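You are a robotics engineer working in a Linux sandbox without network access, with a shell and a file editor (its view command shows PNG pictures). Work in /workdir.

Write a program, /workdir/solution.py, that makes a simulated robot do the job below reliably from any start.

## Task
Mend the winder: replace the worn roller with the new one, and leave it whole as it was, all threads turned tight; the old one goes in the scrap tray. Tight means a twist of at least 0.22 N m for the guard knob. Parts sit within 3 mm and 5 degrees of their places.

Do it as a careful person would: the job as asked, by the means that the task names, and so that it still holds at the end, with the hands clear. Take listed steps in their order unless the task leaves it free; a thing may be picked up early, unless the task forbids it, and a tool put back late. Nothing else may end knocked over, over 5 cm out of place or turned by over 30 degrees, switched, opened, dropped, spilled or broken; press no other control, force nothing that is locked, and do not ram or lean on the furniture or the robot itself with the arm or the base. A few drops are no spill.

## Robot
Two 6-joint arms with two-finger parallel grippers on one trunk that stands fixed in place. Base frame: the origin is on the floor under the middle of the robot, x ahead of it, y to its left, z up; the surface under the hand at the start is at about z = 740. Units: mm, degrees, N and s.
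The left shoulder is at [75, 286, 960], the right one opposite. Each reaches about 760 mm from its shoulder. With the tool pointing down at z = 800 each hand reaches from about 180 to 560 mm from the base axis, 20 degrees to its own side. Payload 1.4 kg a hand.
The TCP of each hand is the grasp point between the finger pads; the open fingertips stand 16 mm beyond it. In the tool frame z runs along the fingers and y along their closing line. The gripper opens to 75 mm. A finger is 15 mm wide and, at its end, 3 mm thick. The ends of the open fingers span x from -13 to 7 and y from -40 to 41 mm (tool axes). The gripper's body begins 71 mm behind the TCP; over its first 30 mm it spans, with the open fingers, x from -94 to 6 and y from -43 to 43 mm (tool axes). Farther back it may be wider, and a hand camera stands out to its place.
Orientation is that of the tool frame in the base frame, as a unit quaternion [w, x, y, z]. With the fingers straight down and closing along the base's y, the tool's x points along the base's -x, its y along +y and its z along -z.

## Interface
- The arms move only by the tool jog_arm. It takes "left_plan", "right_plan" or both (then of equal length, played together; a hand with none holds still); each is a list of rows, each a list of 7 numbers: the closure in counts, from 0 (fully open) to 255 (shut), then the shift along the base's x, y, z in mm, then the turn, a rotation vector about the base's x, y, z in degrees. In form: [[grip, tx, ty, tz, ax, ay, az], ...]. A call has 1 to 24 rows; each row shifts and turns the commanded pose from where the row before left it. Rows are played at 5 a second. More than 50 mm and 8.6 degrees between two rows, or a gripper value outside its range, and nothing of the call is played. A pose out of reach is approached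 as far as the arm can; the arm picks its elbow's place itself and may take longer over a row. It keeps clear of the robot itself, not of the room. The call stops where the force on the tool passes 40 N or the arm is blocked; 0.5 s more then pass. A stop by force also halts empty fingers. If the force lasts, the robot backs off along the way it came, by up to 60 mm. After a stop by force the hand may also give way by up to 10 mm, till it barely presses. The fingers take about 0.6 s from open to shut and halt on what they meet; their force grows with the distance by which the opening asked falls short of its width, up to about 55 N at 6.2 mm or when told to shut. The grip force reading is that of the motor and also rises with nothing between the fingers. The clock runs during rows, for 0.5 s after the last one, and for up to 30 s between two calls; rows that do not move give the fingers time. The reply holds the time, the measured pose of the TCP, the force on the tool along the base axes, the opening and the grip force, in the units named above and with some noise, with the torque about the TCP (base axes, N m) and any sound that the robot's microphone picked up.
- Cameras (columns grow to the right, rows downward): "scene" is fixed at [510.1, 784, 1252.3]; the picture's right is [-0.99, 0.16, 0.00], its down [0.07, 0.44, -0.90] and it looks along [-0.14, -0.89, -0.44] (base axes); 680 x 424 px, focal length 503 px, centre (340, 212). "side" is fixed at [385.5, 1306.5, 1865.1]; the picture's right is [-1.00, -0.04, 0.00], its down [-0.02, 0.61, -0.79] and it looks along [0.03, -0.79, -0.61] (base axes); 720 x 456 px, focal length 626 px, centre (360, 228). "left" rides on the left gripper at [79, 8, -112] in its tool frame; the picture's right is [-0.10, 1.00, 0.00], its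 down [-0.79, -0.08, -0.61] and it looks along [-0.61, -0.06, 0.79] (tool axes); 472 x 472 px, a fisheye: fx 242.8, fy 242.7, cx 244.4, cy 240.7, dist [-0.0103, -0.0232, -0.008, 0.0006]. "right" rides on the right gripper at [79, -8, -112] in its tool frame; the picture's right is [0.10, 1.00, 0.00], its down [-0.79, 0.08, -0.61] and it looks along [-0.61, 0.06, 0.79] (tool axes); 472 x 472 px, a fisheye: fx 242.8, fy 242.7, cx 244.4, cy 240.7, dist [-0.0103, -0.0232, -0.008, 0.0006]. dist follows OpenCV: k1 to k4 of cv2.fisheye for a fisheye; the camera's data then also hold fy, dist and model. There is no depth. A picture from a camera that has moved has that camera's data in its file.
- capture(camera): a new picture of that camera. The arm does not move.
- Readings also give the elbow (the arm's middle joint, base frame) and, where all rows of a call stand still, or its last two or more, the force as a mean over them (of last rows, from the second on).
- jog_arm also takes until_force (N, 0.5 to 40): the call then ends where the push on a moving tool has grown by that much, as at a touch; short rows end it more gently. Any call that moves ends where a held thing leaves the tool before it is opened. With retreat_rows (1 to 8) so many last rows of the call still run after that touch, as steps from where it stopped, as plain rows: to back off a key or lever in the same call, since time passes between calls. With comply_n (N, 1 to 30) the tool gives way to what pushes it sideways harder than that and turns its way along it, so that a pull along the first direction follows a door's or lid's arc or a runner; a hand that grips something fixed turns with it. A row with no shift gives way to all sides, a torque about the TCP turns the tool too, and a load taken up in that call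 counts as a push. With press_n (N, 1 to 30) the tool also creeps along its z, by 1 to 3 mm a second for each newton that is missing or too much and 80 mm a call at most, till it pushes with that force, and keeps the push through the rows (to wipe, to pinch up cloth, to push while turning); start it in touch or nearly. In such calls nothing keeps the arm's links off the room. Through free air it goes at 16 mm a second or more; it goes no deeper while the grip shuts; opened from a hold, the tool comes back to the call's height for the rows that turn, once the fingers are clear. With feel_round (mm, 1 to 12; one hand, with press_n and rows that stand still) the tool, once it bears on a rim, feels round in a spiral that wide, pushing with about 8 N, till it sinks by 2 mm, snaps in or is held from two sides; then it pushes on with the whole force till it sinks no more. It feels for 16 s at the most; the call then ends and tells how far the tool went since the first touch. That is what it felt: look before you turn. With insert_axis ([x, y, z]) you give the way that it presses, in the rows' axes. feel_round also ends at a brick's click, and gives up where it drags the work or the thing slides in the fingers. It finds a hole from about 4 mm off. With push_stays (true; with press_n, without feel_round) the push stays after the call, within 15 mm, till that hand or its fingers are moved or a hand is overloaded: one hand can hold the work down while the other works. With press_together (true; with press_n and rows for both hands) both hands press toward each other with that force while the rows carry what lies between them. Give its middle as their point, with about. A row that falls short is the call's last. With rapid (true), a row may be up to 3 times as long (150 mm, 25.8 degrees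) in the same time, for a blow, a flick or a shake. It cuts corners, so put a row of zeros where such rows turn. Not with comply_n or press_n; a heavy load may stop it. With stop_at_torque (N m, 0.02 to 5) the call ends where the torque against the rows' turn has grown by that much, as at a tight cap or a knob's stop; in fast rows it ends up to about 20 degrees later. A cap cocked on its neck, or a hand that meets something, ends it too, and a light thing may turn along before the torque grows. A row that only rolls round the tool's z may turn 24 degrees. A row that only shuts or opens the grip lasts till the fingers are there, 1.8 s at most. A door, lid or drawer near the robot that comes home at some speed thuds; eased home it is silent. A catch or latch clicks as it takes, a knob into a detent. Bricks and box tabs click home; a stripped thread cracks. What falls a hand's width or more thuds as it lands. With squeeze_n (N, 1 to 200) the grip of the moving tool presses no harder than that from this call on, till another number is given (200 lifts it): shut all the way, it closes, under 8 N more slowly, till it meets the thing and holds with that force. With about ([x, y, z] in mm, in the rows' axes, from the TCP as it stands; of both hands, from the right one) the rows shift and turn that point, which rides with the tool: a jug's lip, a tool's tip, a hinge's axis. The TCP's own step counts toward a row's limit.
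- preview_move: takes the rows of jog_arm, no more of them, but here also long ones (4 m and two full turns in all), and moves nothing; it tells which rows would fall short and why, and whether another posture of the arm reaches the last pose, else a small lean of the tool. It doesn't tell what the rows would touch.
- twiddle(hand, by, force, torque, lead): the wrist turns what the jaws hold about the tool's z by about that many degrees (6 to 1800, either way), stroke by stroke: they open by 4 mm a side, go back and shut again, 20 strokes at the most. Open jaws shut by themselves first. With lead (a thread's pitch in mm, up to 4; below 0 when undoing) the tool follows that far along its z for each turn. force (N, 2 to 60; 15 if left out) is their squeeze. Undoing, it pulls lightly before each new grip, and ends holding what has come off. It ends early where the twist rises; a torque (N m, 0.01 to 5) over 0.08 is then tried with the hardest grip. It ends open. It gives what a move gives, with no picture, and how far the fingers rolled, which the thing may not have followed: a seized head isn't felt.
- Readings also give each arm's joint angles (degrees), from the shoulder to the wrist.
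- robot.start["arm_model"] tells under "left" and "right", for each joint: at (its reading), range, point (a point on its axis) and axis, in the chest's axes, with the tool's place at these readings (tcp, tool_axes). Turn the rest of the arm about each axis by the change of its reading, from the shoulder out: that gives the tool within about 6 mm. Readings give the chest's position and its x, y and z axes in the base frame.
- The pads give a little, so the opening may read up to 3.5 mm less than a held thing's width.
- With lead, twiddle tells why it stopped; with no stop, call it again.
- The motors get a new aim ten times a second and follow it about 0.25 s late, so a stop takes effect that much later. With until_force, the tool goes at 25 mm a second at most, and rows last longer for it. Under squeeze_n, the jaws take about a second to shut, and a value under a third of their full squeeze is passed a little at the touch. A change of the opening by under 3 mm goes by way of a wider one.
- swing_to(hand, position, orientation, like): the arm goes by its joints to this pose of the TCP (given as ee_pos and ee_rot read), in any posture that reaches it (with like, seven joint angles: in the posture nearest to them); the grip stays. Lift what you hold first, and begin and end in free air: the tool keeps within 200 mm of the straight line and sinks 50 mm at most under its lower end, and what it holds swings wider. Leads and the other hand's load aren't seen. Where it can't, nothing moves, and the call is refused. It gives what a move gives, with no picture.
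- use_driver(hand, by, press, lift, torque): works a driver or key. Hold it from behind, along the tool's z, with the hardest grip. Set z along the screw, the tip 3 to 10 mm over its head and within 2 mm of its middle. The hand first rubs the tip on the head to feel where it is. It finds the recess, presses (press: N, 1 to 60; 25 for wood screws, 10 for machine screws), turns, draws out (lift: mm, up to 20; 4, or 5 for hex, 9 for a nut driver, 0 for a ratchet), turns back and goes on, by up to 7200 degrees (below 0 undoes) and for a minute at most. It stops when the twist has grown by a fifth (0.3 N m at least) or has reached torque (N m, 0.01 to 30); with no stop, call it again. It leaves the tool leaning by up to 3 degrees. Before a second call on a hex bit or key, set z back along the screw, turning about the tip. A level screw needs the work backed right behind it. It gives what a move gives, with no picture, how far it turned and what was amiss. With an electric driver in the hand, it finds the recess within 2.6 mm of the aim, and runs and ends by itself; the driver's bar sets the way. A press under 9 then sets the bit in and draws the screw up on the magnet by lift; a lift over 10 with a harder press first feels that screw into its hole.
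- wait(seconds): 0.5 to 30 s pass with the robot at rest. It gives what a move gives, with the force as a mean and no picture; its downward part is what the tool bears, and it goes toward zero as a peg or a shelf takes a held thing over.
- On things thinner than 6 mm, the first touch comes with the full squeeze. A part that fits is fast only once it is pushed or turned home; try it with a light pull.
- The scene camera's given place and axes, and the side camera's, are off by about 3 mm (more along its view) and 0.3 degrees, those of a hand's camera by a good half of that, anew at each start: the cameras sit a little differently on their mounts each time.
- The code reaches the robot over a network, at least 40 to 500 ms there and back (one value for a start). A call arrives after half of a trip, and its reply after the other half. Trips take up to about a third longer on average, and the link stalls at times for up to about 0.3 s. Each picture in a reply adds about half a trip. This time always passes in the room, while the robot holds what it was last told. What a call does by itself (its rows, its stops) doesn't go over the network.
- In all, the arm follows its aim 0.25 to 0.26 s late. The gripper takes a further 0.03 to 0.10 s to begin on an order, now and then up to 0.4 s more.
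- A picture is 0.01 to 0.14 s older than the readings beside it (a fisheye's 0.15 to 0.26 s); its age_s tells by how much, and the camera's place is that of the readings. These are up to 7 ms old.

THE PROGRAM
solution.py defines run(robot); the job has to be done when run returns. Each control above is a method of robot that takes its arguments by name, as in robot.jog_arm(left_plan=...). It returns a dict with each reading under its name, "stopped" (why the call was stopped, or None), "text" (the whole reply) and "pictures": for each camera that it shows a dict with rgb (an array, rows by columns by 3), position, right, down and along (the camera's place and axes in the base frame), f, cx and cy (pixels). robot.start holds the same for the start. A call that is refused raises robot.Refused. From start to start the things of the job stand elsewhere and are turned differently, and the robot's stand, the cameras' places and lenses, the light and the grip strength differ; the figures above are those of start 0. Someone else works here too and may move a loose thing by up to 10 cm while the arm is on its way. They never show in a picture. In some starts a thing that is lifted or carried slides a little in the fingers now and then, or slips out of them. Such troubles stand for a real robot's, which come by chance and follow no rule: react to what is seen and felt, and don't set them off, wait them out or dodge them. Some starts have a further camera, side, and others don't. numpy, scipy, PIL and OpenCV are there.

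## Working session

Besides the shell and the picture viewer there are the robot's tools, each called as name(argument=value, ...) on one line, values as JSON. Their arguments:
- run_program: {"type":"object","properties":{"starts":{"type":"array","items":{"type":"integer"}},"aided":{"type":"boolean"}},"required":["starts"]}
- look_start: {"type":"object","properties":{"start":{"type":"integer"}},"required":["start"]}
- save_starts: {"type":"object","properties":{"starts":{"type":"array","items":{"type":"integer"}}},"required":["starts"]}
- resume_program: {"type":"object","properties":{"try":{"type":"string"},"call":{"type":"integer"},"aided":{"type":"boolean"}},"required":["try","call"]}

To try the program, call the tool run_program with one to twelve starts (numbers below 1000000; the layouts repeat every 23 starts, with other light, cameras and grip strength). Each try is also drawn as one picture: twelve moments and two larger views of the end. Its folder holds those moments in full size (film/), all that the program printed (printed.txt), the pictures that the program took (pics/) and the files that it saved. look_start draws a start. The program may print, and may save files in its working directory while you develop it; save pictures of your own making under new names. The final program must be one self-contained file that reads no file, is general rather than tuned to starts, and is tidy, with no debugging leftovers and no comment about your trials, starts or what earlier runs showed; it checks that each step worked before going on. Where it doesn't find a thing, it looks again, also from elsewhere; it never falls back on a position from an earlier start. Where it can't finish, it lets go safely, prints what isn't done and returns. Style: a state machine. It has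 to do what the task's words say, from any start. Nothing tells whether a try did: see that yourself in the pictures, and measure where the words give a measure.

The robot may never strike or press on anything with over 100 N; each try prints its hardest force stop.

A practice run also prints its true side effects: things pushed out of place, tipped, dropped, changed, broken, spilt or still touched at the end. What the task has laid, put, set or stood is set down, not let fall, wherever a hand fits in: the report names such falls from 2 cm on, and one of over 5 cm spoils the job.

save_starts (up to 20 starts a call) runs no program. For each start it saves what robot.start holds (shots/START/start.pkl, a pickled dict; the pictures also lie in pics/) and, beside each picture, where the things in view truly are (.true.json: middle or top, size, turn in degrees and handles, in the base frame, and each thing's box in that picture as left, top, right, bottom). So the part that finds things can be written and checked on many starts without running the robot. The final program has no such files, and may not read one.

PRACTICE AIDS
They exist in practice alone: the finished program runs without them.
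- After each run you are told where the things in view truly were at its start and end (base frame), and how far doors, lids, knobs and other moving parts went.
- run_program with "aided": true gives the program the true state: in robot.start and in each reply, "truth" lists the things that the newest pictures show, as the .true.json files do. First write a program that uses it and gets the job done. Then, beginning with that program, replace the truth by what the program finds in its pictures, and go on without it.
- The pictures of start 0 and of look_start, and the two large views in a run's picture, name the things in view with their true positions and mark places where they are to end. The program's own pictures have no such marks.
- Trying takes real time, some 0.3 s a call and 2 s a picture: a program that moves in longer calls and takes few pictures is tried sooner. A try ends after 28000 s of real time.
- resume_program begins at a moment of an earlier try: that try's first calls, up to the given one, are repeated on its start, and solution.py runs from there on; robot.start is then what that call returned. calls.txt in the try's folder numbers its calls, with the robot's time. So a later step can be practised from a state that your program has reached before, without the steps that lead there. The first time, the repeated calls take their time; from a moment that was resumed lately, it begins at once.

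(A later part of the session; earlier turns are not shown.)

View /workdir/tmp/a.png

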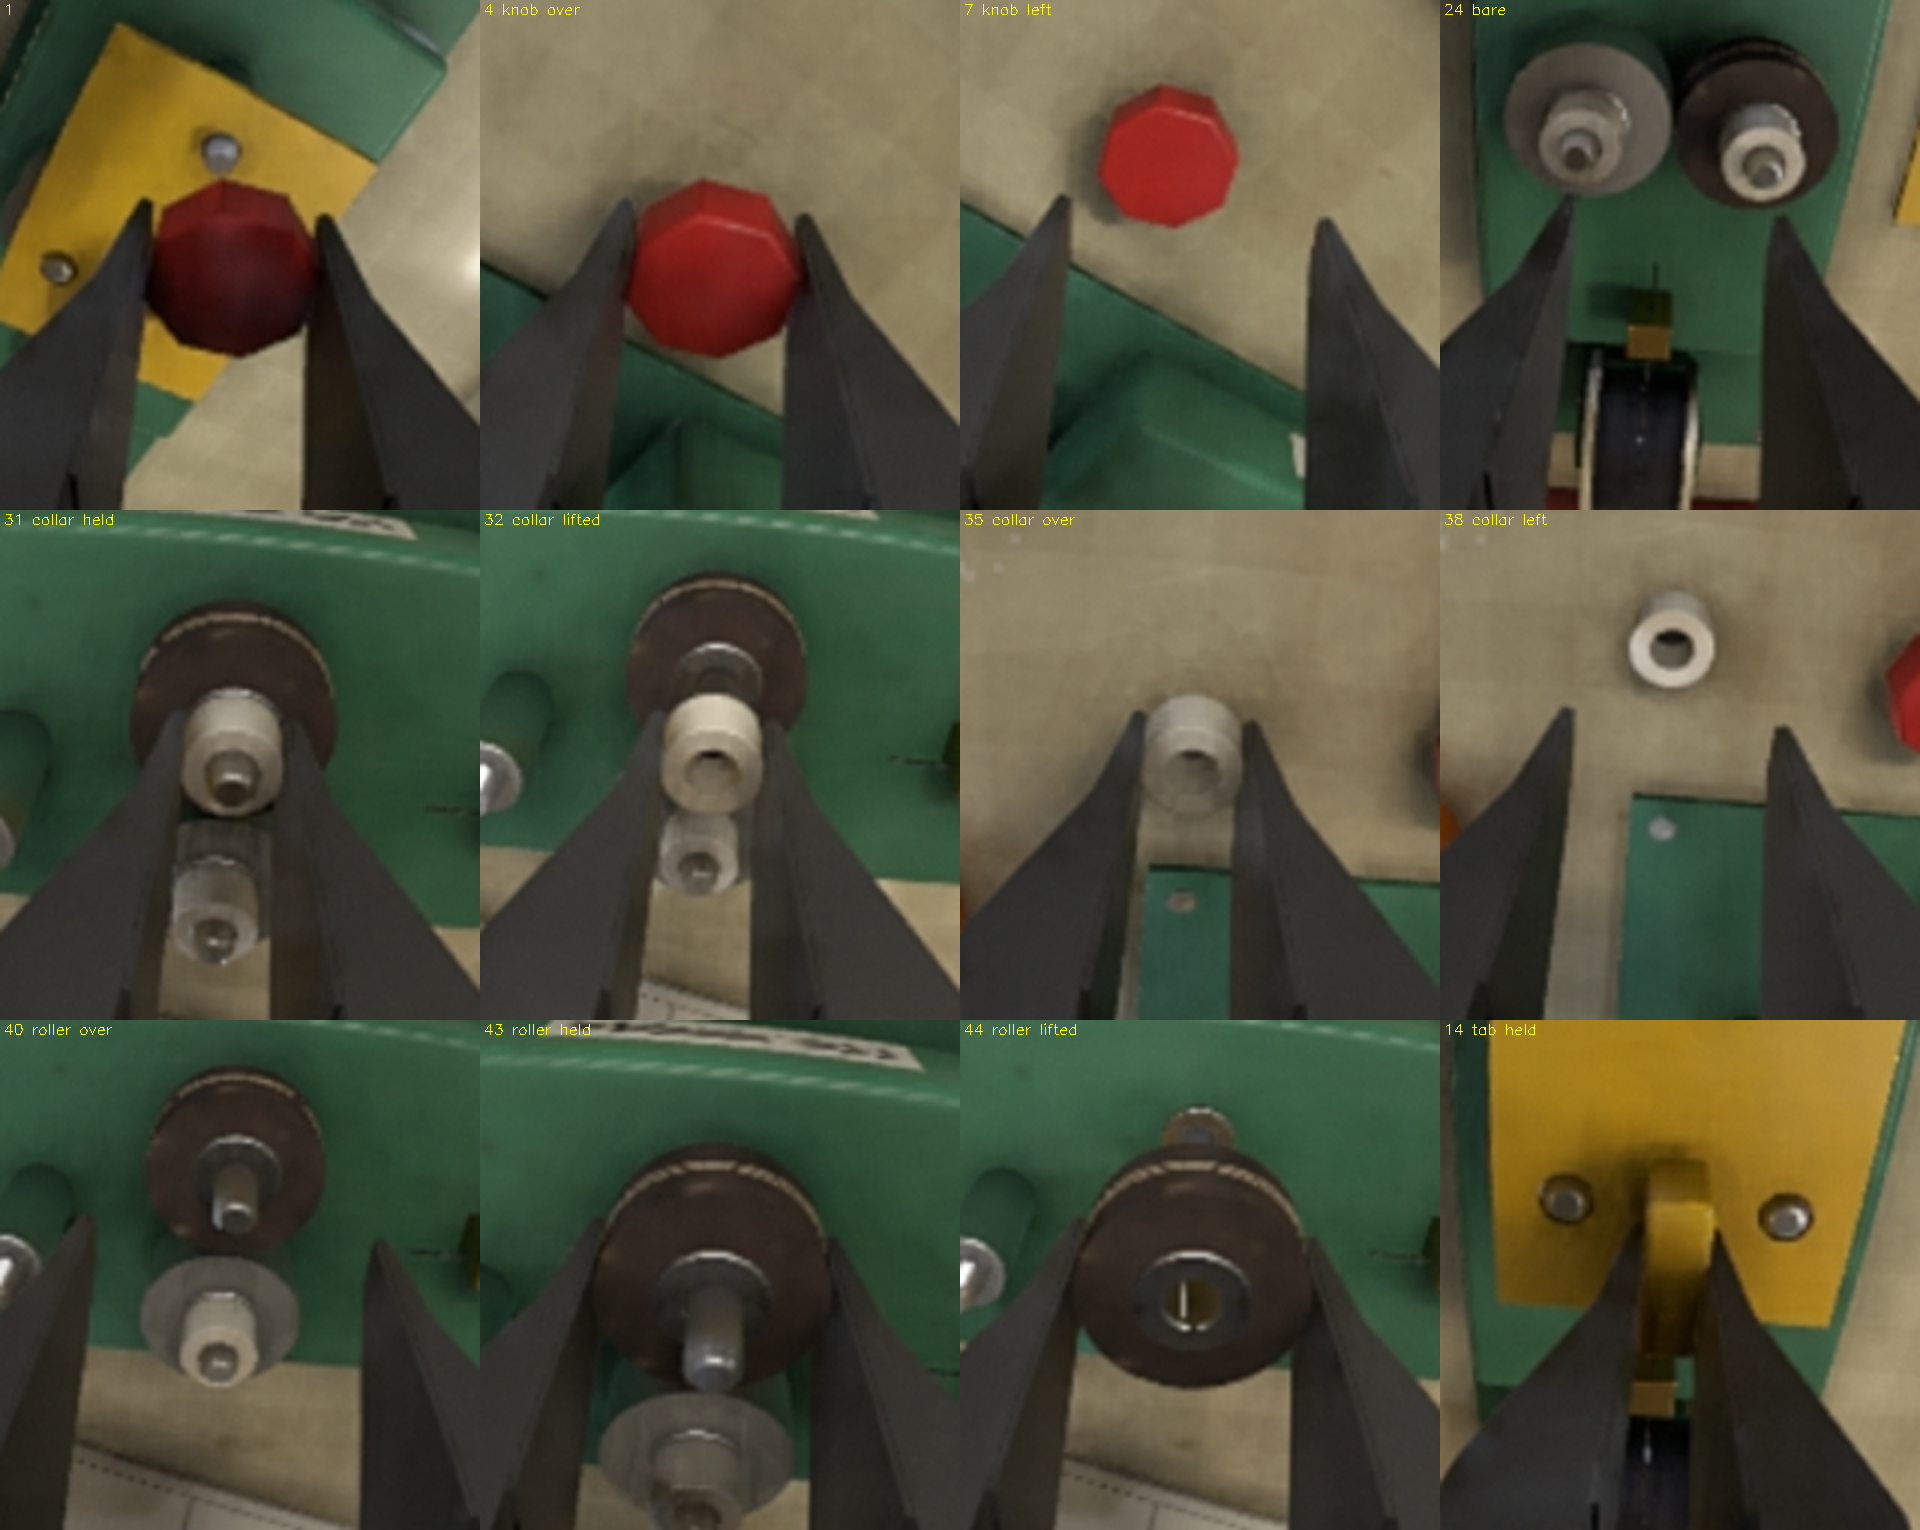

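```bash
cd /workdir && ls && cat build.sh && cat src/a_head.py src/b_view.py
```

```text
build.sh
last.sh
pics
runs
shots
solution.py
src
start0
tmp
#!/bin/bash
cd /workdir; cat src/[a-x]_*.py tmp/dev.py $1 > solution.py
"""Mend the coil winder: swap the worn feed roller for the new one.

All places are in the winder's frame: the origin lies on the table midway between the two
roller pins, x points away from the robot, y towards the wire spool, z up. Units: mm, degrees.
"""
import copy

import cv2
import numpy as np
from scipy.optimize import least_squares
from scipy.spatial.transform import Rotation

UP = np.array([0.0, 0.0, 1.0])
TABLE_HEIGHT = 740.0

# The winder's dimensions.
PLATE = (-70.0, 70.0, -210.0, 190.0)
PLATE_TOP = 4.0
GUARD = (-38.0, 38.0, -72.0, 28.0)
GUARD_FOOT, GUARD_TOP = 81.0, 85.0


class Trouble(Exception):
    """A step that cannot be finished."""


# ---------------------------------------------------------------- geometry

def vec(*values):
    return np.array(values, float)


def norm(v):
    return float(np.linalg.norm(v))


def turn(rotvec):
    """The rotation matrix of a rotation vector in degrees."""
    return Rotation.from_rotvec(np.radians(rotvec)).as_matrix()


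def rotvec(matrix):
    return Rotation.from_matrix(matrix).as_rotvec(degrees=True)


def nearest_rotation(matrix):
    u, _, v = np.linalg.svd(matrix)
    return u @ v


class Pose:
    """A rigid placement: position p and axes R."""

    def __init__(self, p, R=None):
        self.p = np.array(p, float)
        self.R = np.eye(3) if R is None else R

    def __mul__(self, other):
        return Pose(self.at(other.p), self.R @ other.R)

    def at(self, points):
        return np.asarray(points, float) @ self.R.T + self.p

    def inverse(self):
        return Pose(-self.R.T @ self.p, self.R.T)

    def shifted(self, shift):
        return Pose(self.p + shift, self.R)

    def nudged(self, step):
        """Shifted by step[:3] and turned about its own origin by step[3:]."""
        return Pose(self.p + step[:3], turn(step[3:6]) @ self.R)

    def to(self, other):
        """The step that nudges this pose onto the other."""
        return np.r_[other.p - self.p, rotvec(other.R @ self.R.T)]


def pointing_down(position, yaw=0.0, lean=0.0):
    """The tool with its fingers down, turned by yaw, its tips swung away from its camera by lean."""
    return Pose(position, turn([0, 0, yaw]) @ turn([0, -lean, 0]) @ np.diag([-1.0, 1.0, -1.0]))


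def tilt_of(pose):
    return float(np.degrees(np.arccos(min(1.0, abs(pose.R[2, 2])))))


# ---------------------------------------------------------------- pictures

class View:
    """One picture with its camera. `told` is the camera's pose as read, `pose` the best estimate."""

    def __init__(self, picture):
        axes = np.array([picture["right"], picture["down"], picture["along"]], float).T
        self.told = self.pose = Pose(picture["position"], nearest_rotation(axes))
        self.focal = vec(picture["f"], picture.get("fy", picture["f"]))
        self.centre = vec(picture["cx"], picture["cy"])
        self.dist = np.array(picture["dist"], float) if "dist" in picture else None
        self.rgb = np.asarray(picture["rgb"], np.float32)
        self.gain = self._balance()

    def _balance(self):
        """Channel gains that bring the beige table, which fills much of a picture, to one colour."""
        pixels = self.rgb[::3, ::3].reshape(-1, 3)
        r, g, b = pixels.T
        total = r + g + b + 1e-3
        beige = (total > 180) & (r < 245) & (abs(r - g) < 0.07 * total)
        beige &= (g - b > 0.035 * total) & (g - b < 0.17 * total)
        if beige.sum() < 200:
            return np.ones(3, np.float32)
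        return (vec(160, 150, 118) / np.median(pixels[beige], axis=0)).astype(np.float32)

    def placed(self, pose):
        view = copy.copy(self)
        view.pose = pose
        return view

    def _stretch(self, angle):
        a2, k = angle * angle, self.dist
        return 1 + a2 * (k[0] + a2 * (k[1] + a2 * (k[2] + a2 * k[3])))

    def pixels(self, points):
        c = (np.asarray(points, float) - self.pose.p) @ self.pose.R
        if self.dist is None:
            return self.centre + self.focal * c[..., :2] / np.maximum(c[..., 2:], 1e-3)
        radius = np.linalg.norm(c[..., :2], axis=-1, keepdims=True) + 1e-9
        angle = np.minimum(np.arctan2(radius, c[..., 2:]), 1.35)
        return self.centre + self.focal * c[..., :2] * angle * self._stretch(angle) / radius

    def rays(self, pixels):
        xy = (np.asarray(pixels, float) - self.centre) / self.focal
        radius = np.linalg.norm(xy, axis=-1, keepdims=True) + 1e-9
        angle = np.arctan(radius)
        if self.dist is not None:
            for _ in range(8):
                angle = np.minimum(radius / self._stretch(angle), 1.35)
        return np.concatenate([np.sin(angle) * xy / radius, np.cos(angle)], axis=-1) @ self.pose.R.T

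    def on_level(self, pixels, z):
        rays = self.rays(pixels)
        return self.pose.p + rays * (z - self.pose.p[2]) / np.minimum(rays[..., 2:], -1e-3)

    def colours(self, pixels):
        """Balanced colours at a 2-D array of pixels; black outside the picture."""
        return cv2.remap(self.rgb, pixels.astype(np.float32), None, cv2.INTER_LINEAR) * self.gain

    def plan(self, xs, ys, z):
        """The colours of the level z seen from above, rows along x and columns along y."""
        x, y = np.meshgrid(xs, ys, indexing="ij")
        return self.colours(self.pixels(np.stack([x, y, np.full(x.shape, float(z))], axis=-1)))


def shares(colours):
    total = colours.sum(axis=-1) + 1e-3
    return colours[..., 0] / total, colours[..., 1] / total, colours[..., 2] / total, total / 3


def is_green(colours):
    r, g, b, light = shares(colours)
    return (g - r > 0.09) & (g > b - 0.01) & (light > 12)


def is_yellow(colours):
    r, g, b, light = shares(colours)
    return (b < 0.17) & (g > 0.60 * r) & (g < r) & (light > 25)


def is_orange(colours):
    r, g, b, light = shares(colours)
    return (b < 0.16) & (g > 0.30 * r) & (g <= 0.60 * r) & (g - b > 0.09) & (light > 25)


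def is_red(colours):
    r, g, b, light = shares(colours)
    return (g < 0.48 * r) & (g - b <= 0.09) & (light > 15)


def is_table(colours):
    r, g, b, light = shares(colours)
    return (light > 68) & (abs(g - r) < 0.06) & (g - b < 0.15)


def find_edges(view, points, outward, inside, outside, reach):
    """Look across a projected outline for the step from an `inside` to an `outside` colour.

    `outward` is a pair of arrays: each point's tangent and outward direction. Returns which
    points have such a step within `reach` pixels, its pixel, and the outline's normal there.
    """
    tangent, away = outward
    here = view.pixels(points)
    along = view.pixels(points + 0.5 * tangent) - here
    normal = along[:, ::-1] * (1, -1) / (np.linalg.norm(along, axis=1, keepdims=True) + 1e-9)
    normal *= np.where(((view.pixels(points + 0.5 * away) - here) * normal).sum(axis=1) < 0, -1, 1)[:, None]
    half, pitch = 10, 0.25
    offsets = np.arange(-reach - half * pitch, reach + half * pitch + 0.01, pitch)
    profile = view.colours(here[:, None] + normal[:, None] * offsets[:, None])
    before, after = profile[:, :-2 * half], profile[:, 2 * half:]
    contrast = after - before
    contrast /= np.linalg.norm(contrast, axis=-1, keepdims=True) + 1e-3
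    slope = ((profile[:, half + 2:-half + 2] - profile[:, half - 2:-half - 2]) * contrast).sum(axis=-1)
    slope *= inside(before) & outside(after)
    best, rows = slope.argmax(axis=1), np.arange(len(points))
    window = profile[rows[:, None], best[:, None] + np.arange(2 * half + 1)]
    level = (window * contrast[rows, best][:, None]).sum(axis=-1)
    rise = np.clip(np.diff(level, axis=1)[:, half - 6:half + 6], 0, None) ** 2
    middle = (rise * np.arange(-5.5, 6)).sum(axis=1) / (rise.sum(axis=1) + 1e-6)
    found = offsets[best + half] + middle * pitch
    return slope[rows, best] > 6, here + normal * found[:, None], normal


def hidden(eye, points, boxes):
    """Which points have one of the boxes (low corner, high corner) between them and the eye."""
    sight = eye - points + 1e-9
    blocked = np.zeros(len(points), bool)
    for low, high in boxes:
        t0, t1 = (np.array(low) - points) / sight, (np.array(high) - points) / sight
        enter, leave = np.minimum(t0, t1).max(axis=1), np.maximum(t0, t1).min(axis=1)
        blocked |= (enter < leave) & (enter > 0.005) & (enter < 1)
    return blocked


def slab_outline(eye, rectangle, foot, top, spacing):
    """Points on the silhouette of a flat slab, with their tangents and outward directions."""
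    x0, x1, y0, y1 = rectangle
    corners = vec([x0, y0, top], [x1, y0, top], [x1, y1, top], [x0, y1, top])
    points, tangents = [], []
    for a, b in zip(corners, np.roll(corners, -1, axis=0)):
        length = norm(b - a)
        steps = np.arange(3, length - 2.9, spacing)
        points.append(a + np.outer(steps, (b - a) / length))
        tangents.append(np.tile((b - a) / length, (len(steps), 1)))
    points, tangents = np.vstack(points), np.vstack(tangents)
    away = np.cross(tangents, UP)
    points[((eye - points) * away).sum(axis=1) > 0, 2] = foot
    return points, tangents, away
```

```bash
cd /workdir && cat src/c_winder.py src/d_arm.py
```

```text
# ---------------------------------------------------------------- the winder in a picture

BLOCK_BOX = ((-61, -101, 4), (61, 101, 41))
TALL_BOXES = (BLOCK_BOX, ((36, -186, 4), (68, -152, 82)), ((-24, 108, 4), (24, 186, 84)),
              ((-40, -74, 42), (40, 30, 86)))


def spot_winder(view):
    """The winder's rough pose in the base frame, from its green plate; None if it is not in view."""
    pitch = 5.0
    xs, ys = np.arange(0, 900, pitch), np.arange(-750, 750, pitch)
    colours = view.placed(view.told).plan(xs, ys, TABLE_HEIGHT + 15)
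    evidence = (1.0 * is_green(colours) + 0.5 * is_yellow(colours) - 0.7 * is_table(colours)).astype(np.float32)
    u, v = np.meshgrid(*[np.arange(-250, 251, pitch)] * 2, indexing="ij")
    best = (0.0, None)
    for yaw in range(-60, 61, 3):
        x, y, _ = np.moveaxis(np.stack([u, v, 0 * u], axis=-1) @ turn([0, 0, yaw]), -1, 0)
        beyond = np.maximum(np.maximum(PLATE[0] - x, x - PLATE[1]), np.maximum(PLATE[2] - y, y - PLATE[3]))
        shape = ((beyond < 0) - 0.6 * ((beyond > 0) & (beyond < 30))).astype(np.float32)
        score = cv2.filter2D(evidence, -1, shape / (beyond < 0).sum(), borderType=cv2.BORDER_CONSTANT)
        i, j = np.unravel_index(score.argmax(), score.shape)
        if score[i, j] > max(best[0], 0.25):
            best = (score[i, j], Pose([xs[i], ys[j], TABLE_HEIGHT], turn([0, 0, yaw])))
    return best[1]


def plate_edges(view, reach):
    points, tangents, away = slab_outline(view.pose.p, PLATE, 0.0, PLATE_TOP, 3.0)
    good, pixels, normals = find_edges(view, points, (tangents, away), is_green, is_table, reach)
    good &= ~hidden(view.pose.p, points, TALL_BOXES)
    return points[good], pixels[good], normals[good]


def guard_edges(view, guard, reach):
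    """The guard's outline, as points in its own frame, where it lies at the pose `guard`."""
    local = view.placed(guard.inverse() * view.pose)
    points, tangents, away = slab_outline(local.pose.p, GUARD, GUARD_FOOT, GUARD_TOP, 2.0)
    good, pixels, normals = find_edges(local, points, (tangents, away), is_yellow,
                                       lambda c: is_green(c) | is_table(c), reach)
    return points[good], pixels[good], normals[good]


def fit_edges(misfit_at, reaches, doubt):
    """Find the step that lays a model's outline on a picture's edges.

    `misfit_at(step, reach)` looks for edges about the model moved by the step and returns a function
    that gives their distances in pixels for any step. `doubt` is the step's covariance beforehand.
    Returns the step, its covariance, and the number of edge points that agree with it.
    """
    size, prior = len(doubt), np.linalg.inv(doubt)
    step = np.zeros(size)
    for reach in reaches:
        misfit = misfit_at(step, reach)
        if len(misfit(step)) < 8:
            return np.zeros(size), doubt, 0
        scale = max(0.35, reach / 5)
        for _ in range(5):
            residual = misfit(step)
            jacobian = np.stack([misfit(step + 0.01 * e) - residual for e in np.eye(size)], axis=1) / 0.01
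            weight = 1 / (1 + (residual / scale) ** 2) / (2 * scale) ** 2
            information = jacobian.T @ (weight[:, None] * jacobian) + prior
            step = step - np.linalg.solve(information, jacobian.T @ (weight * residual) + prior @ step)
    return step, np.linalg.inv(information), int((abs(misfit(step)) < 0.7).sum())


def distances(view, points, pixels, normals):
    return ((view.pixels(points) - pixels) * normals).sum(axis=1)


# ---------------------------------------------------------------- the arms

JOINTS = [0, 1, 3, 4, 5, 6]
FULL_OPENING = 75.0
LOCAL_DOUBT = vec(1.3, 1.3, 1.3, 0.35, 0.35, 0.2)


class Chain:
    """The kinematics of one arm, in the base frame."""

    def __init__(self, model, chest):
        self.zero = np.array(model["at"], float)[JOINTS]
        self.limits = np.array(model["range"], float)[JOINTS]
        self.points = np.array(model["point"], float)[JOINTS] + chest
        axes = np.array(model["axis"], float)[JOINTS]
        self.axes = axes / np.linalg.norm(axes, axis=1, keepdims=True)
        self.tool = Pose(model["tcp"] + chest, nearest_rotation(np.array(model["tool_axes"], float).T))

    def forward(self, q):
        """The tool's pose at the joint angles q, and its Jacobian per degree."""
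        link, axes, points = Pose(np.zeros(3)), [], []
        for R, axis, point in zip(turn(self.axes * (q - self.zero)[:, None]), self.axes, self.points):
            axes.append(link.R @ axis)
            points.append(link.at(point))
            link = link * Pose(point - R @ point, R)
        tool = link * self.tool
        return tool, np.vstack([np.radians(np.cross(axes, tool.p - np.array(points))).T, np.array(axes).T])

    def pose(self, q):
        return self.forward(q)[0]

    def solve(self, pose, q):
        """The joint angles near q that give this pose, or None."""
        for _ in range(40):
            tool, jacobian = self.forward(q)
            error = tool.to(pose)
            if abs(error).max() < 0.005:
                return q
            step = np.linalg.solve(jacobian.T @ jacobian + 1e-3 * np.eye(6), jacobian.T @ error)
            q = q + step * min(1.0, 15 / abs(step).max())
        return None

    def margin(self, q):
        return float(np.minimum(q - self.limits[:, 0], self.limits[:, 1] - q).min())


class Arm:
    """One arm: where it truly is in the winder's frame, and moves that allow for its joints' friction."""

    def __init__(self, robot, hand):
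        start = robot.start
        self.robot, self.hand = robot, hand
        self.chain = Chain(start["arm_model"][hand], np.array(start["chest position"], float))
        self.mount = Pose(start[hand + "_ee_pos"], self.chain.tool.R).inverse() * View(start["pictures"][hand]).told
        self.lag = vec(0.65, 1.6, 1.05, 0.8, 0.9, 0.9)
        self.winder = Pose(np.zeros(3))
        self.errors = np.zeros(16)
        self.doubt = np.diag(np.r_[1, 1, 1, 4, 2, 2, 40, 40, 8, 4, LOCAL_DOUBT] ** 2)
        self.grip = 0
        self._take(start)
        self.aim = self.last_seen = self.chain.pose(self.q)

    def _take(self, reply):
        hand = self.hand
        self.reply = reply
        self.q = np.array(reply[hand + "_joint angles"], float)[JOINTS]
        tool, jacobian = self.chain.forward(self.q)
        reach = jacobian[:3]
        self.q += reach.T @ np.linalg.solve(reach @ reach.T + 4 * np.eye(3), reply[hand + "_ee_pos"] - tool.p)
        self.gap = reply[hand + "_finger_gap"]
        self.force = np.array(reply.get(hand + "_mean force", reply[hand + "_ft_force"]), float)
        return reply

    # -- readings and truth

    def _base(self, errors):
        """The arm's base frame as seen from the winder."""
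        return Pose(errors[6:9], turn([0, 0, errors[9]])) * self.winder.inverse()

    def _true_pose(self, q, errors):
        """Errors: the joints' offsets (6), the base's shift and turn (4), and a local rest (6)."""
        return (self._base(errors) * self.chain.pose(q + errors[:6])).nudged(errors[10:])

    @property
    def pose(self):
        return self._true_pose(self.q, self.errors)

    def joints_for(self, pose, q=None):
        """The joint readings at which the tool truly is at this pose, or None."""
        target = self._base(self.errors).inverse() * pose.nudged(-self.errors[10:])
        q = self.chain.solve(target, (self.q if q is None else q) + self.errors[:6])
        return None if q is None else q - self.errors[:6]

    def locate(self, view, edges_of):
        """Correct the readings by the winder's edges in a new picture. Returns how many edge points agree."""
        here = self.chain.pose(self.q)
        moved = self.last_seen.to(here)
        kept = 0.95 * np.exp(-norm(moved[:3]) / 200 - norm(moved[3:]) / 90)
        fading = np.r_[np.ones(10), np.full(6, kept)]
        self.last_seen = here
        self.errors = self.errors * fading
        self.doubt = self.doubt * np.outer(fading, fading)
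        self.doubt[10:, 10:] += np.diag(LOCAL_DOUBT ** 2 * (1 - kept ** 2))
        pose = self.pose
        effect = np.stack([pose.to(self._true_pose(self.q, self.errors + 0.01 * e)) for e in np.eye(16)], axis=1) / 0.01
        before = effect @ self.doubt @ effect.T

        def misfit_at(step, reach):
            edges = edges_of(view.placed(pose.nudged(step) * self.mount), reach)
            return lambda trial: distances(view.placed(pose.nudged(trial) * self.mount), *edges)

        reaches = (22, 14, 8, 4, 2, 2) if np.trace(before[:3, :3]) > 40 else (8, 4, 2, 2)
        step, after, agreeing = fit_edges(misfit_at, reaches, before)
        if agreeing >= 40:
            gain = self.doubt @ effect.T @ np.linalg.inv(before)
            self.errors = self.errors + gain @ step
            self.errors[10:] += self.pose.to(pose.nudged(step))
            self.doubt = self.doubt - gain @ (before - after) @ gain.T
        view.pose = self.pose * self.mount
        return agreeing

    def reaches(self, pose, margin=8.0):
        q = self.joints_for(pose, vec(20, 35, 80, 55, 90, 0))
        return q is not None and self.chain.margin(q) > margin

    def look(self):
        view = View(self.robot.capture(camera=self.hand)["pictures"][self.hand])
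        return view.placed(self.pose * self.mount)

    # -- moves

    def play(self, path, **options):
        """Command a list of joint angles, one a row. Returns why the arm stopped early, or None."""
        poses = [self.chain.pose(q) for q in path]
        while poses:
            rows = []
            while poses and len(rows) < 24:
                step = self.aim.to(poses[0])
                size = max(norm(step[:3]) / 48, norm(step[3:]) / 8.4)
                if size > 1:
                    step /= np.ceil(size)
                else:
                    poses.pop(0)
                rows.append([self.grip, *step])
                self.aim = self.aim.nudged(step)
            reply = self._take(self.robot.jog_arm(**{self.hand + "_plan": rows}, **options))
            if reply["stopped"]:
                self.rest()
                return reply["stopped"]
        return None

    def rest(self):
        """Aim at where the arm is, after a call that has left the aim unknown."""
        reply = self.reply
        position, orientation = reply[self.hand + "_ee_pos"], reply[self.hand + "_ee_rot"]
        self._take(self.robot.swing_to(hand=self.hand, position=position, orientation=orientation,
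                                       like=reply[self.hand + "_joint angles"]))
        self.aim = Pose(position, Rotation.from_quat(np.roll(orientation, -1)).as_matrix())

    def follow(self, path, **options):
        """Run through the joint angles, leading each joint by its friction, and relax at the end."""
        path = np.array([self.q] + list(path))
        steps = np.diff(path, axis=0)
        leads = self.lag * np.clip(steps / 0.06, -1, 1)
        rows = list(path[1:] + leads)
        return self.play([path[0] + 0.8 * leads[0]] + rows + [rows[-1], path[-1]], **options)

    def line(self, pose, speed=120.0, start=None, **options):
        """Go straight to the pose, easing in and out."""
        start = start or self.pose
        step = start.to(pose)
        count = int(np.ceil(1.4 * max(norm(step[:3]) * 5 / speed, norm(step[3:]) / 7.5))) + 1
        path, q = [], self.q
        for part in np.arange(1, count + 1) / count:
            q = self.joints_for(start.nudged(step * (0.2 * part + 0.8 * part ** 2 * (3 - 2 * part))), q)
            if q is None or self.chain.margin(q) < 3:
                raise Trouble(f"the {self.hand} arm cannot reach {pose.p.round()}")
            path.append(q)
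        return self.follow(path, **options)

    def trim(self, pose, within=0.7, height=2.0, lean=1.2, tries=10):
        """Close in on a pose near by with as few joints as will do. Returns whether it got there."""
        for _ in range(tries):
            error = self.pose.to(pose)
            if norm(error[:2]) < within and abs(error[2]) < height and norm(error[3:]) < lean:
                return True
            jacobian = self.chain.forward(self.q)[1]
            axes = self._base(self.errors).R
            jacobian = np.vstack([axes @ jacobian[:3], axes @ jacobian[3:]])
            weight = 1 / vec(within, within, height, lean, lean, lean)
            best = (np.inf, None)
            for choice in range(1, 64):
                used = np.array([choice >> j & 1 for j in range(6)], bool)
                effect = weight[:, None] * jacobian[:, used]
                step = np.zeros(6)
                step[used] = np.linalg.lstsq(effect, weight * error, rcond=None)[0]
                scatter = np.sum((effect * 0.2 * self.lag[used]) ** 2)
                cost = np.sum((weight * (error - jacobian @ step)) ** 2) + scatter
                if cost < best[0]:
                    best = (cost, step)
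            self._nudge(best[1])
        return False

    def _nudge(self, step):
        before, lead = self.q, self.lag * np.sign(step)
        self.play([before + 0.7 * lead, before + lead + 0.5 * step, before + lead + step, before + lead + step,
                   before + step])
        short = (before + step - self.q) * np.sign(step)
        self.lag = np.clip(self.lag + 0.4 * np.clip(short, -0.4, 0.4), 0.3, 3.0)

    def set_opening(self, opening, **options):
        self.grip = int(np.clip(round(255 * (1 - opening / FULL_OPENING)), 0, 255))
        rows = [[self.grip, 0, 0, 0, 0, 0, 0]] * 3
        return self._take(self.robot.jog_arm(**{self.hand + "_plan": rows}, **options))
```

```bash
cd /workdir && cat tmp/dev.py tmp/e3.py tmp/e4.py tmp/show.py tmp/mont.py last.sh; ls tmp runs
```

```text
import pickle
np.set_printoptions(precision=2,suppress=True,linewidth=160)
LOG=[]
def both(view,reach):
    return [np.concatenate(x) for x in zip(plate_edges(view,reach),guard_edges(view,Pose([0,0,0]),reach))]
def fix(arm,guard=True,tag='',quiet=False):
    v=arm.look(); p0=arm.pose
    n=arm.locate(v,both if guard else plate_edges); t=arm.pose;pose=v.pose
    if not quiet: print('fix',len(LOG),tag,'n',n,'d',p0.to(t)[:3],'at',t.p,'rot',rotvec(t.R@np.diag([-1.,1,-1])))
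    LOG.append(dict(tag=tag,rgb=v.rgb.astype(np.uint8),p=pose.p,R=pose.R,focal=v.focal,centre=v.centre,dist=v.dist,q=arm.q,gap=arm.gap,tp=t.p,tR=t.R))
    return v
def say(arm,tag=''):
    r=arm.reply;print(tag,'t',r['t'],arm.pose.p,rotvec(arm.pose.R@np.diag([-1.,1,-1])),'F',arm.force,r[arm.hand+'_moment'],'gap',arm.gap,r[arm.hand+'_grip_force'],r['stopped'],[l for l in r['text'].split('\n') if not l.startswith(('left_','right_','chest','t:')) and 'joints allow' not in l])
def run(robot):
    try: main(robot)
    except Exception:
        import traceback; print(traceback.format_exc()[-900:])
    pickle.dump(LOG,open('log.pkl','wb'))
    print('\n'*1500)


def setup(robot):
    R=Arm(robot,'right');L=Arm(robot,'left')
    robot.jog_arm(left_plan=[[0,0,20,0,0,0,0]]*10)
    R.winder=L.winder=spot_winder(View(robot.start['pictures']['right']))
    fix(R)
    return R,L
def resume(robot,s,O,grip=255,guard=True):
    st=pickle.load(open(f'/workdir/shots/{s}/start.pkl','rb')); now=robot.start
    robot.start=st; R=Arm(robot,'right');L=Arm(robot,'left')
    r=robot.wait(seconds=.5)
    for A in (R,L): A._take(r); A.winder=Pose(O); A.rest()
    R.grip=grip; R.errors[3]=4; R.errors[6]=15
    fix(R,guard);fix(R,guard)
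    return R,L
def main(robot):
    R,L=setup(robot)
    R.line(pointing_down([-30,-55,160],0,8)); fix(R)
    R.set_opening(48)
    R.line(pointing_down([0,-55,130],-20)); fix(R)
    R.trim(pointing_down([0,-55,130],-20))
    z=106
    for i in range(22):
        A=pointing_down([0,-55,z],-20)
        R.line(A,speed=40); fix(R,quiet=True); R.trim(A,within=1); 
        R.set_opening(0,squeeze_n=25); say(R,'grip')
        z0=R.pose.p[2]
        R.line(pointing_down([0,-55,z0+.6],115),start=pointing_down([0,-55,z0],-20)); say(R,'turned'); fix(R,tag='turned',quiet=True)
        z0=R.pose.p[2]
        R.follow([R.joints_for(R.pose.shifted([0,0,d])) for d in (2,4,6)]); say(R,'pull')
        if R.pose.p[2]-z0>3.5:
            fix(R,tag='free');break
        R.set_opening(48)
        z+=.55
    R.line(R.pose.shifted([0,0,25]),speed=40); fix(R,tag='lifted'); say(R)
def go(R,P,guard=False,tag='',speed=100):
    R.line(P,speed=speed); fix(R,guard,tag,quiet=True); R.trim(P,within=1); return fix(R,guard,tag)
def put(R,P,opening,tag):
    go(R,P.shifted([0,0,12]),tag=tag+' over')
    st=R.follow([R.joints_for(P.shifted([0,0,d])) for d in np.arange(10,-8,-2.)],until_force=8); say(R,'touch'); fix(R,False,tag+' down')
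    R.set_opening(opening); fix(R,False,tag+' open')
    R.line(R.pose.shifted([0,0,45]),speed=60); fix(R,False,tag+' left')
def main(robot):
    R,L=resume(robot,0,[435,-50,740])
    R.line(pointing_down([-60,-100,150],60)); fix(R,tag='knob carried')
    R.line(pointing_down([-120,-130,130],30))
    put(R,pointing_down([-120,-130,21],30),50,'knob')
    R.line(pointing_down([-120,-130,150],30))
    R.set_opening(30)
    go(R,pointing_down([-30,-30,150],0,5),True,'stud')
    go(R,pointing_down([0,8,130],90),True,'tab over')
    go(R,pointing_down([0,8,104],90),True,'tab at',40)
    R.set_opening(0,squeeze_n=40); say(R,'tab'); fix(R,tag='tab held')
    R.line(pointing_down([0,8,130],90),speed=30); say(R,'lift'); fix(R,False,tag='guard lifted')
    R.line(pointing_down([-130,40,130],90)); fix(R,False,tag='guard carried')
    put(R,pointing_down([-130,40,23],90),30,'guard')
    R.line(pointing_down([-130,40,150],90))
    R.set_opening(40)
    for p,y,l in [((-60,0,150),45,5),((0,-60,130),90,0),((0,0,130),90,0),((-50,-30,120),0,10),((-20,0,130),-45,3)]:
        R.line(pointing_down(p,y,l)); fix(R,False,'bare')
    go(R,pointing_down([-22.5,0,115],0),False,'collar over')
    go(R,pointing_down([-22.5,0,86],0),False,'collar at',40)
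    R.set_opening(0,squeeze_n=20); say(R,'collar'); fix(R,False,tag='collar held')
    R.line(pointing_down([-22.5,0,115],0),speed=30); say(R,'lift'); fix(R,False,tag='collar lifted')
    R.line(pointing_down([-120,-200,120],0)); fix(R,False,tag='collar carried')
    put(R,pointing_down([-120,-200,19],0),40,'collar')
    R.line(pointing_down([-120,-200,130],0))
    R.set_opening(56)
    go(R,pointing_down([-22.5,0,115],0),False,'roller over')
    go(R,pointing_down([-22.5,0,64],0),False,'roller at',40); say(R)
    R.set_opening(0,squeeze_n=25); say(R,'roller'); fix(R,False,tag='roller held')
    R.line(pointing_down([-22.5,0,120],0),speed=30); say(R,'lift'); fix(R,False,tag='roller lifted')
import sys,pickle,cv2,numpy as np
# show.py run out cols scale x0 y0 x1 y1 idx...
a=sys.argv; L=pickle.load(open(f'runs/{a[1]}/log.pkl','rb')); cols=int(a[3]);k=float(a[4]);x0,y0,x1,y1=map(int,a[5:9]);ims=[]
for i in map(int,a[9:]):
    im=cv2.resize(L[i]['rgb'][y0:y1,x0:x1,::-1],None,fx=k,fy=k,interpolation=cv2.INTER_CUBIC)
    cv2.putText(im,f"{i} {L[i]['tag']}",(3,14),0,.5,(0,255,255)); ims.append(im)
while len(ims)%cols: ims.append(ims[0]*0)
cv2.imwrite(a[2],np.vstack([np.hstack(ims[i:i+cols]) for i in range(0,len(ims),cols)]))
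from PIL import Image, ImageDraw
import sys
def mont(files,out,cols,scale=1.0,labels=None):
    ims=[Image.open(f).convert('RGB') for f in files]
    w=max(i.width for i in ims);h=max(i.height for i in ims)
    w=int(w*scale);h=int(h*scale)
    rows=(len(ims)+cols-1)//cols
    M=Image.new('RGB',(w*cols,h*rows))
    for k,i in enumerate(ims):
        i=i.resize((int(i.width*scale),int(i.height*scale)),Image.LANCZOS)
        ImageDraw.Draw(i).text((3,3),labels[k] if labels else files[k][-30:],fill=(255,255,0))
        M.paste(i,((k%cols)*w,(k//cols)*h))
    M.save(out)
if __name__=='__main__':
    mont(sys.argv[4:],sys.argv[1],int(sys.argv[2]),float(sys.argv[3]))
#!/bin/bash
cd /workdir; for d in $(ls -d runs/* | tail -${1:-1}); do echo == $d; grep -v '^$' $d/printed.txt | cut -c1-${2:-400}; done
runs:
003_start0
004_start0
005_start0
005_start1
006_start0
006_start1
007_start0
007_start1
008_start0
009_start0
009_start6
009_start7
010_start0
011_start0

tmp:
a.png
a1.py
a2.py
b.png
cam.py
dev.py
e1.py
e2.py
e3.py
e4.py
fit0.pkl
g1.py
g2.py
g3.py
g4.py
kin.py
mont.py
plot.py
show.py
t1.py
t2.py
t3.py
truths.py
zoom.py
```

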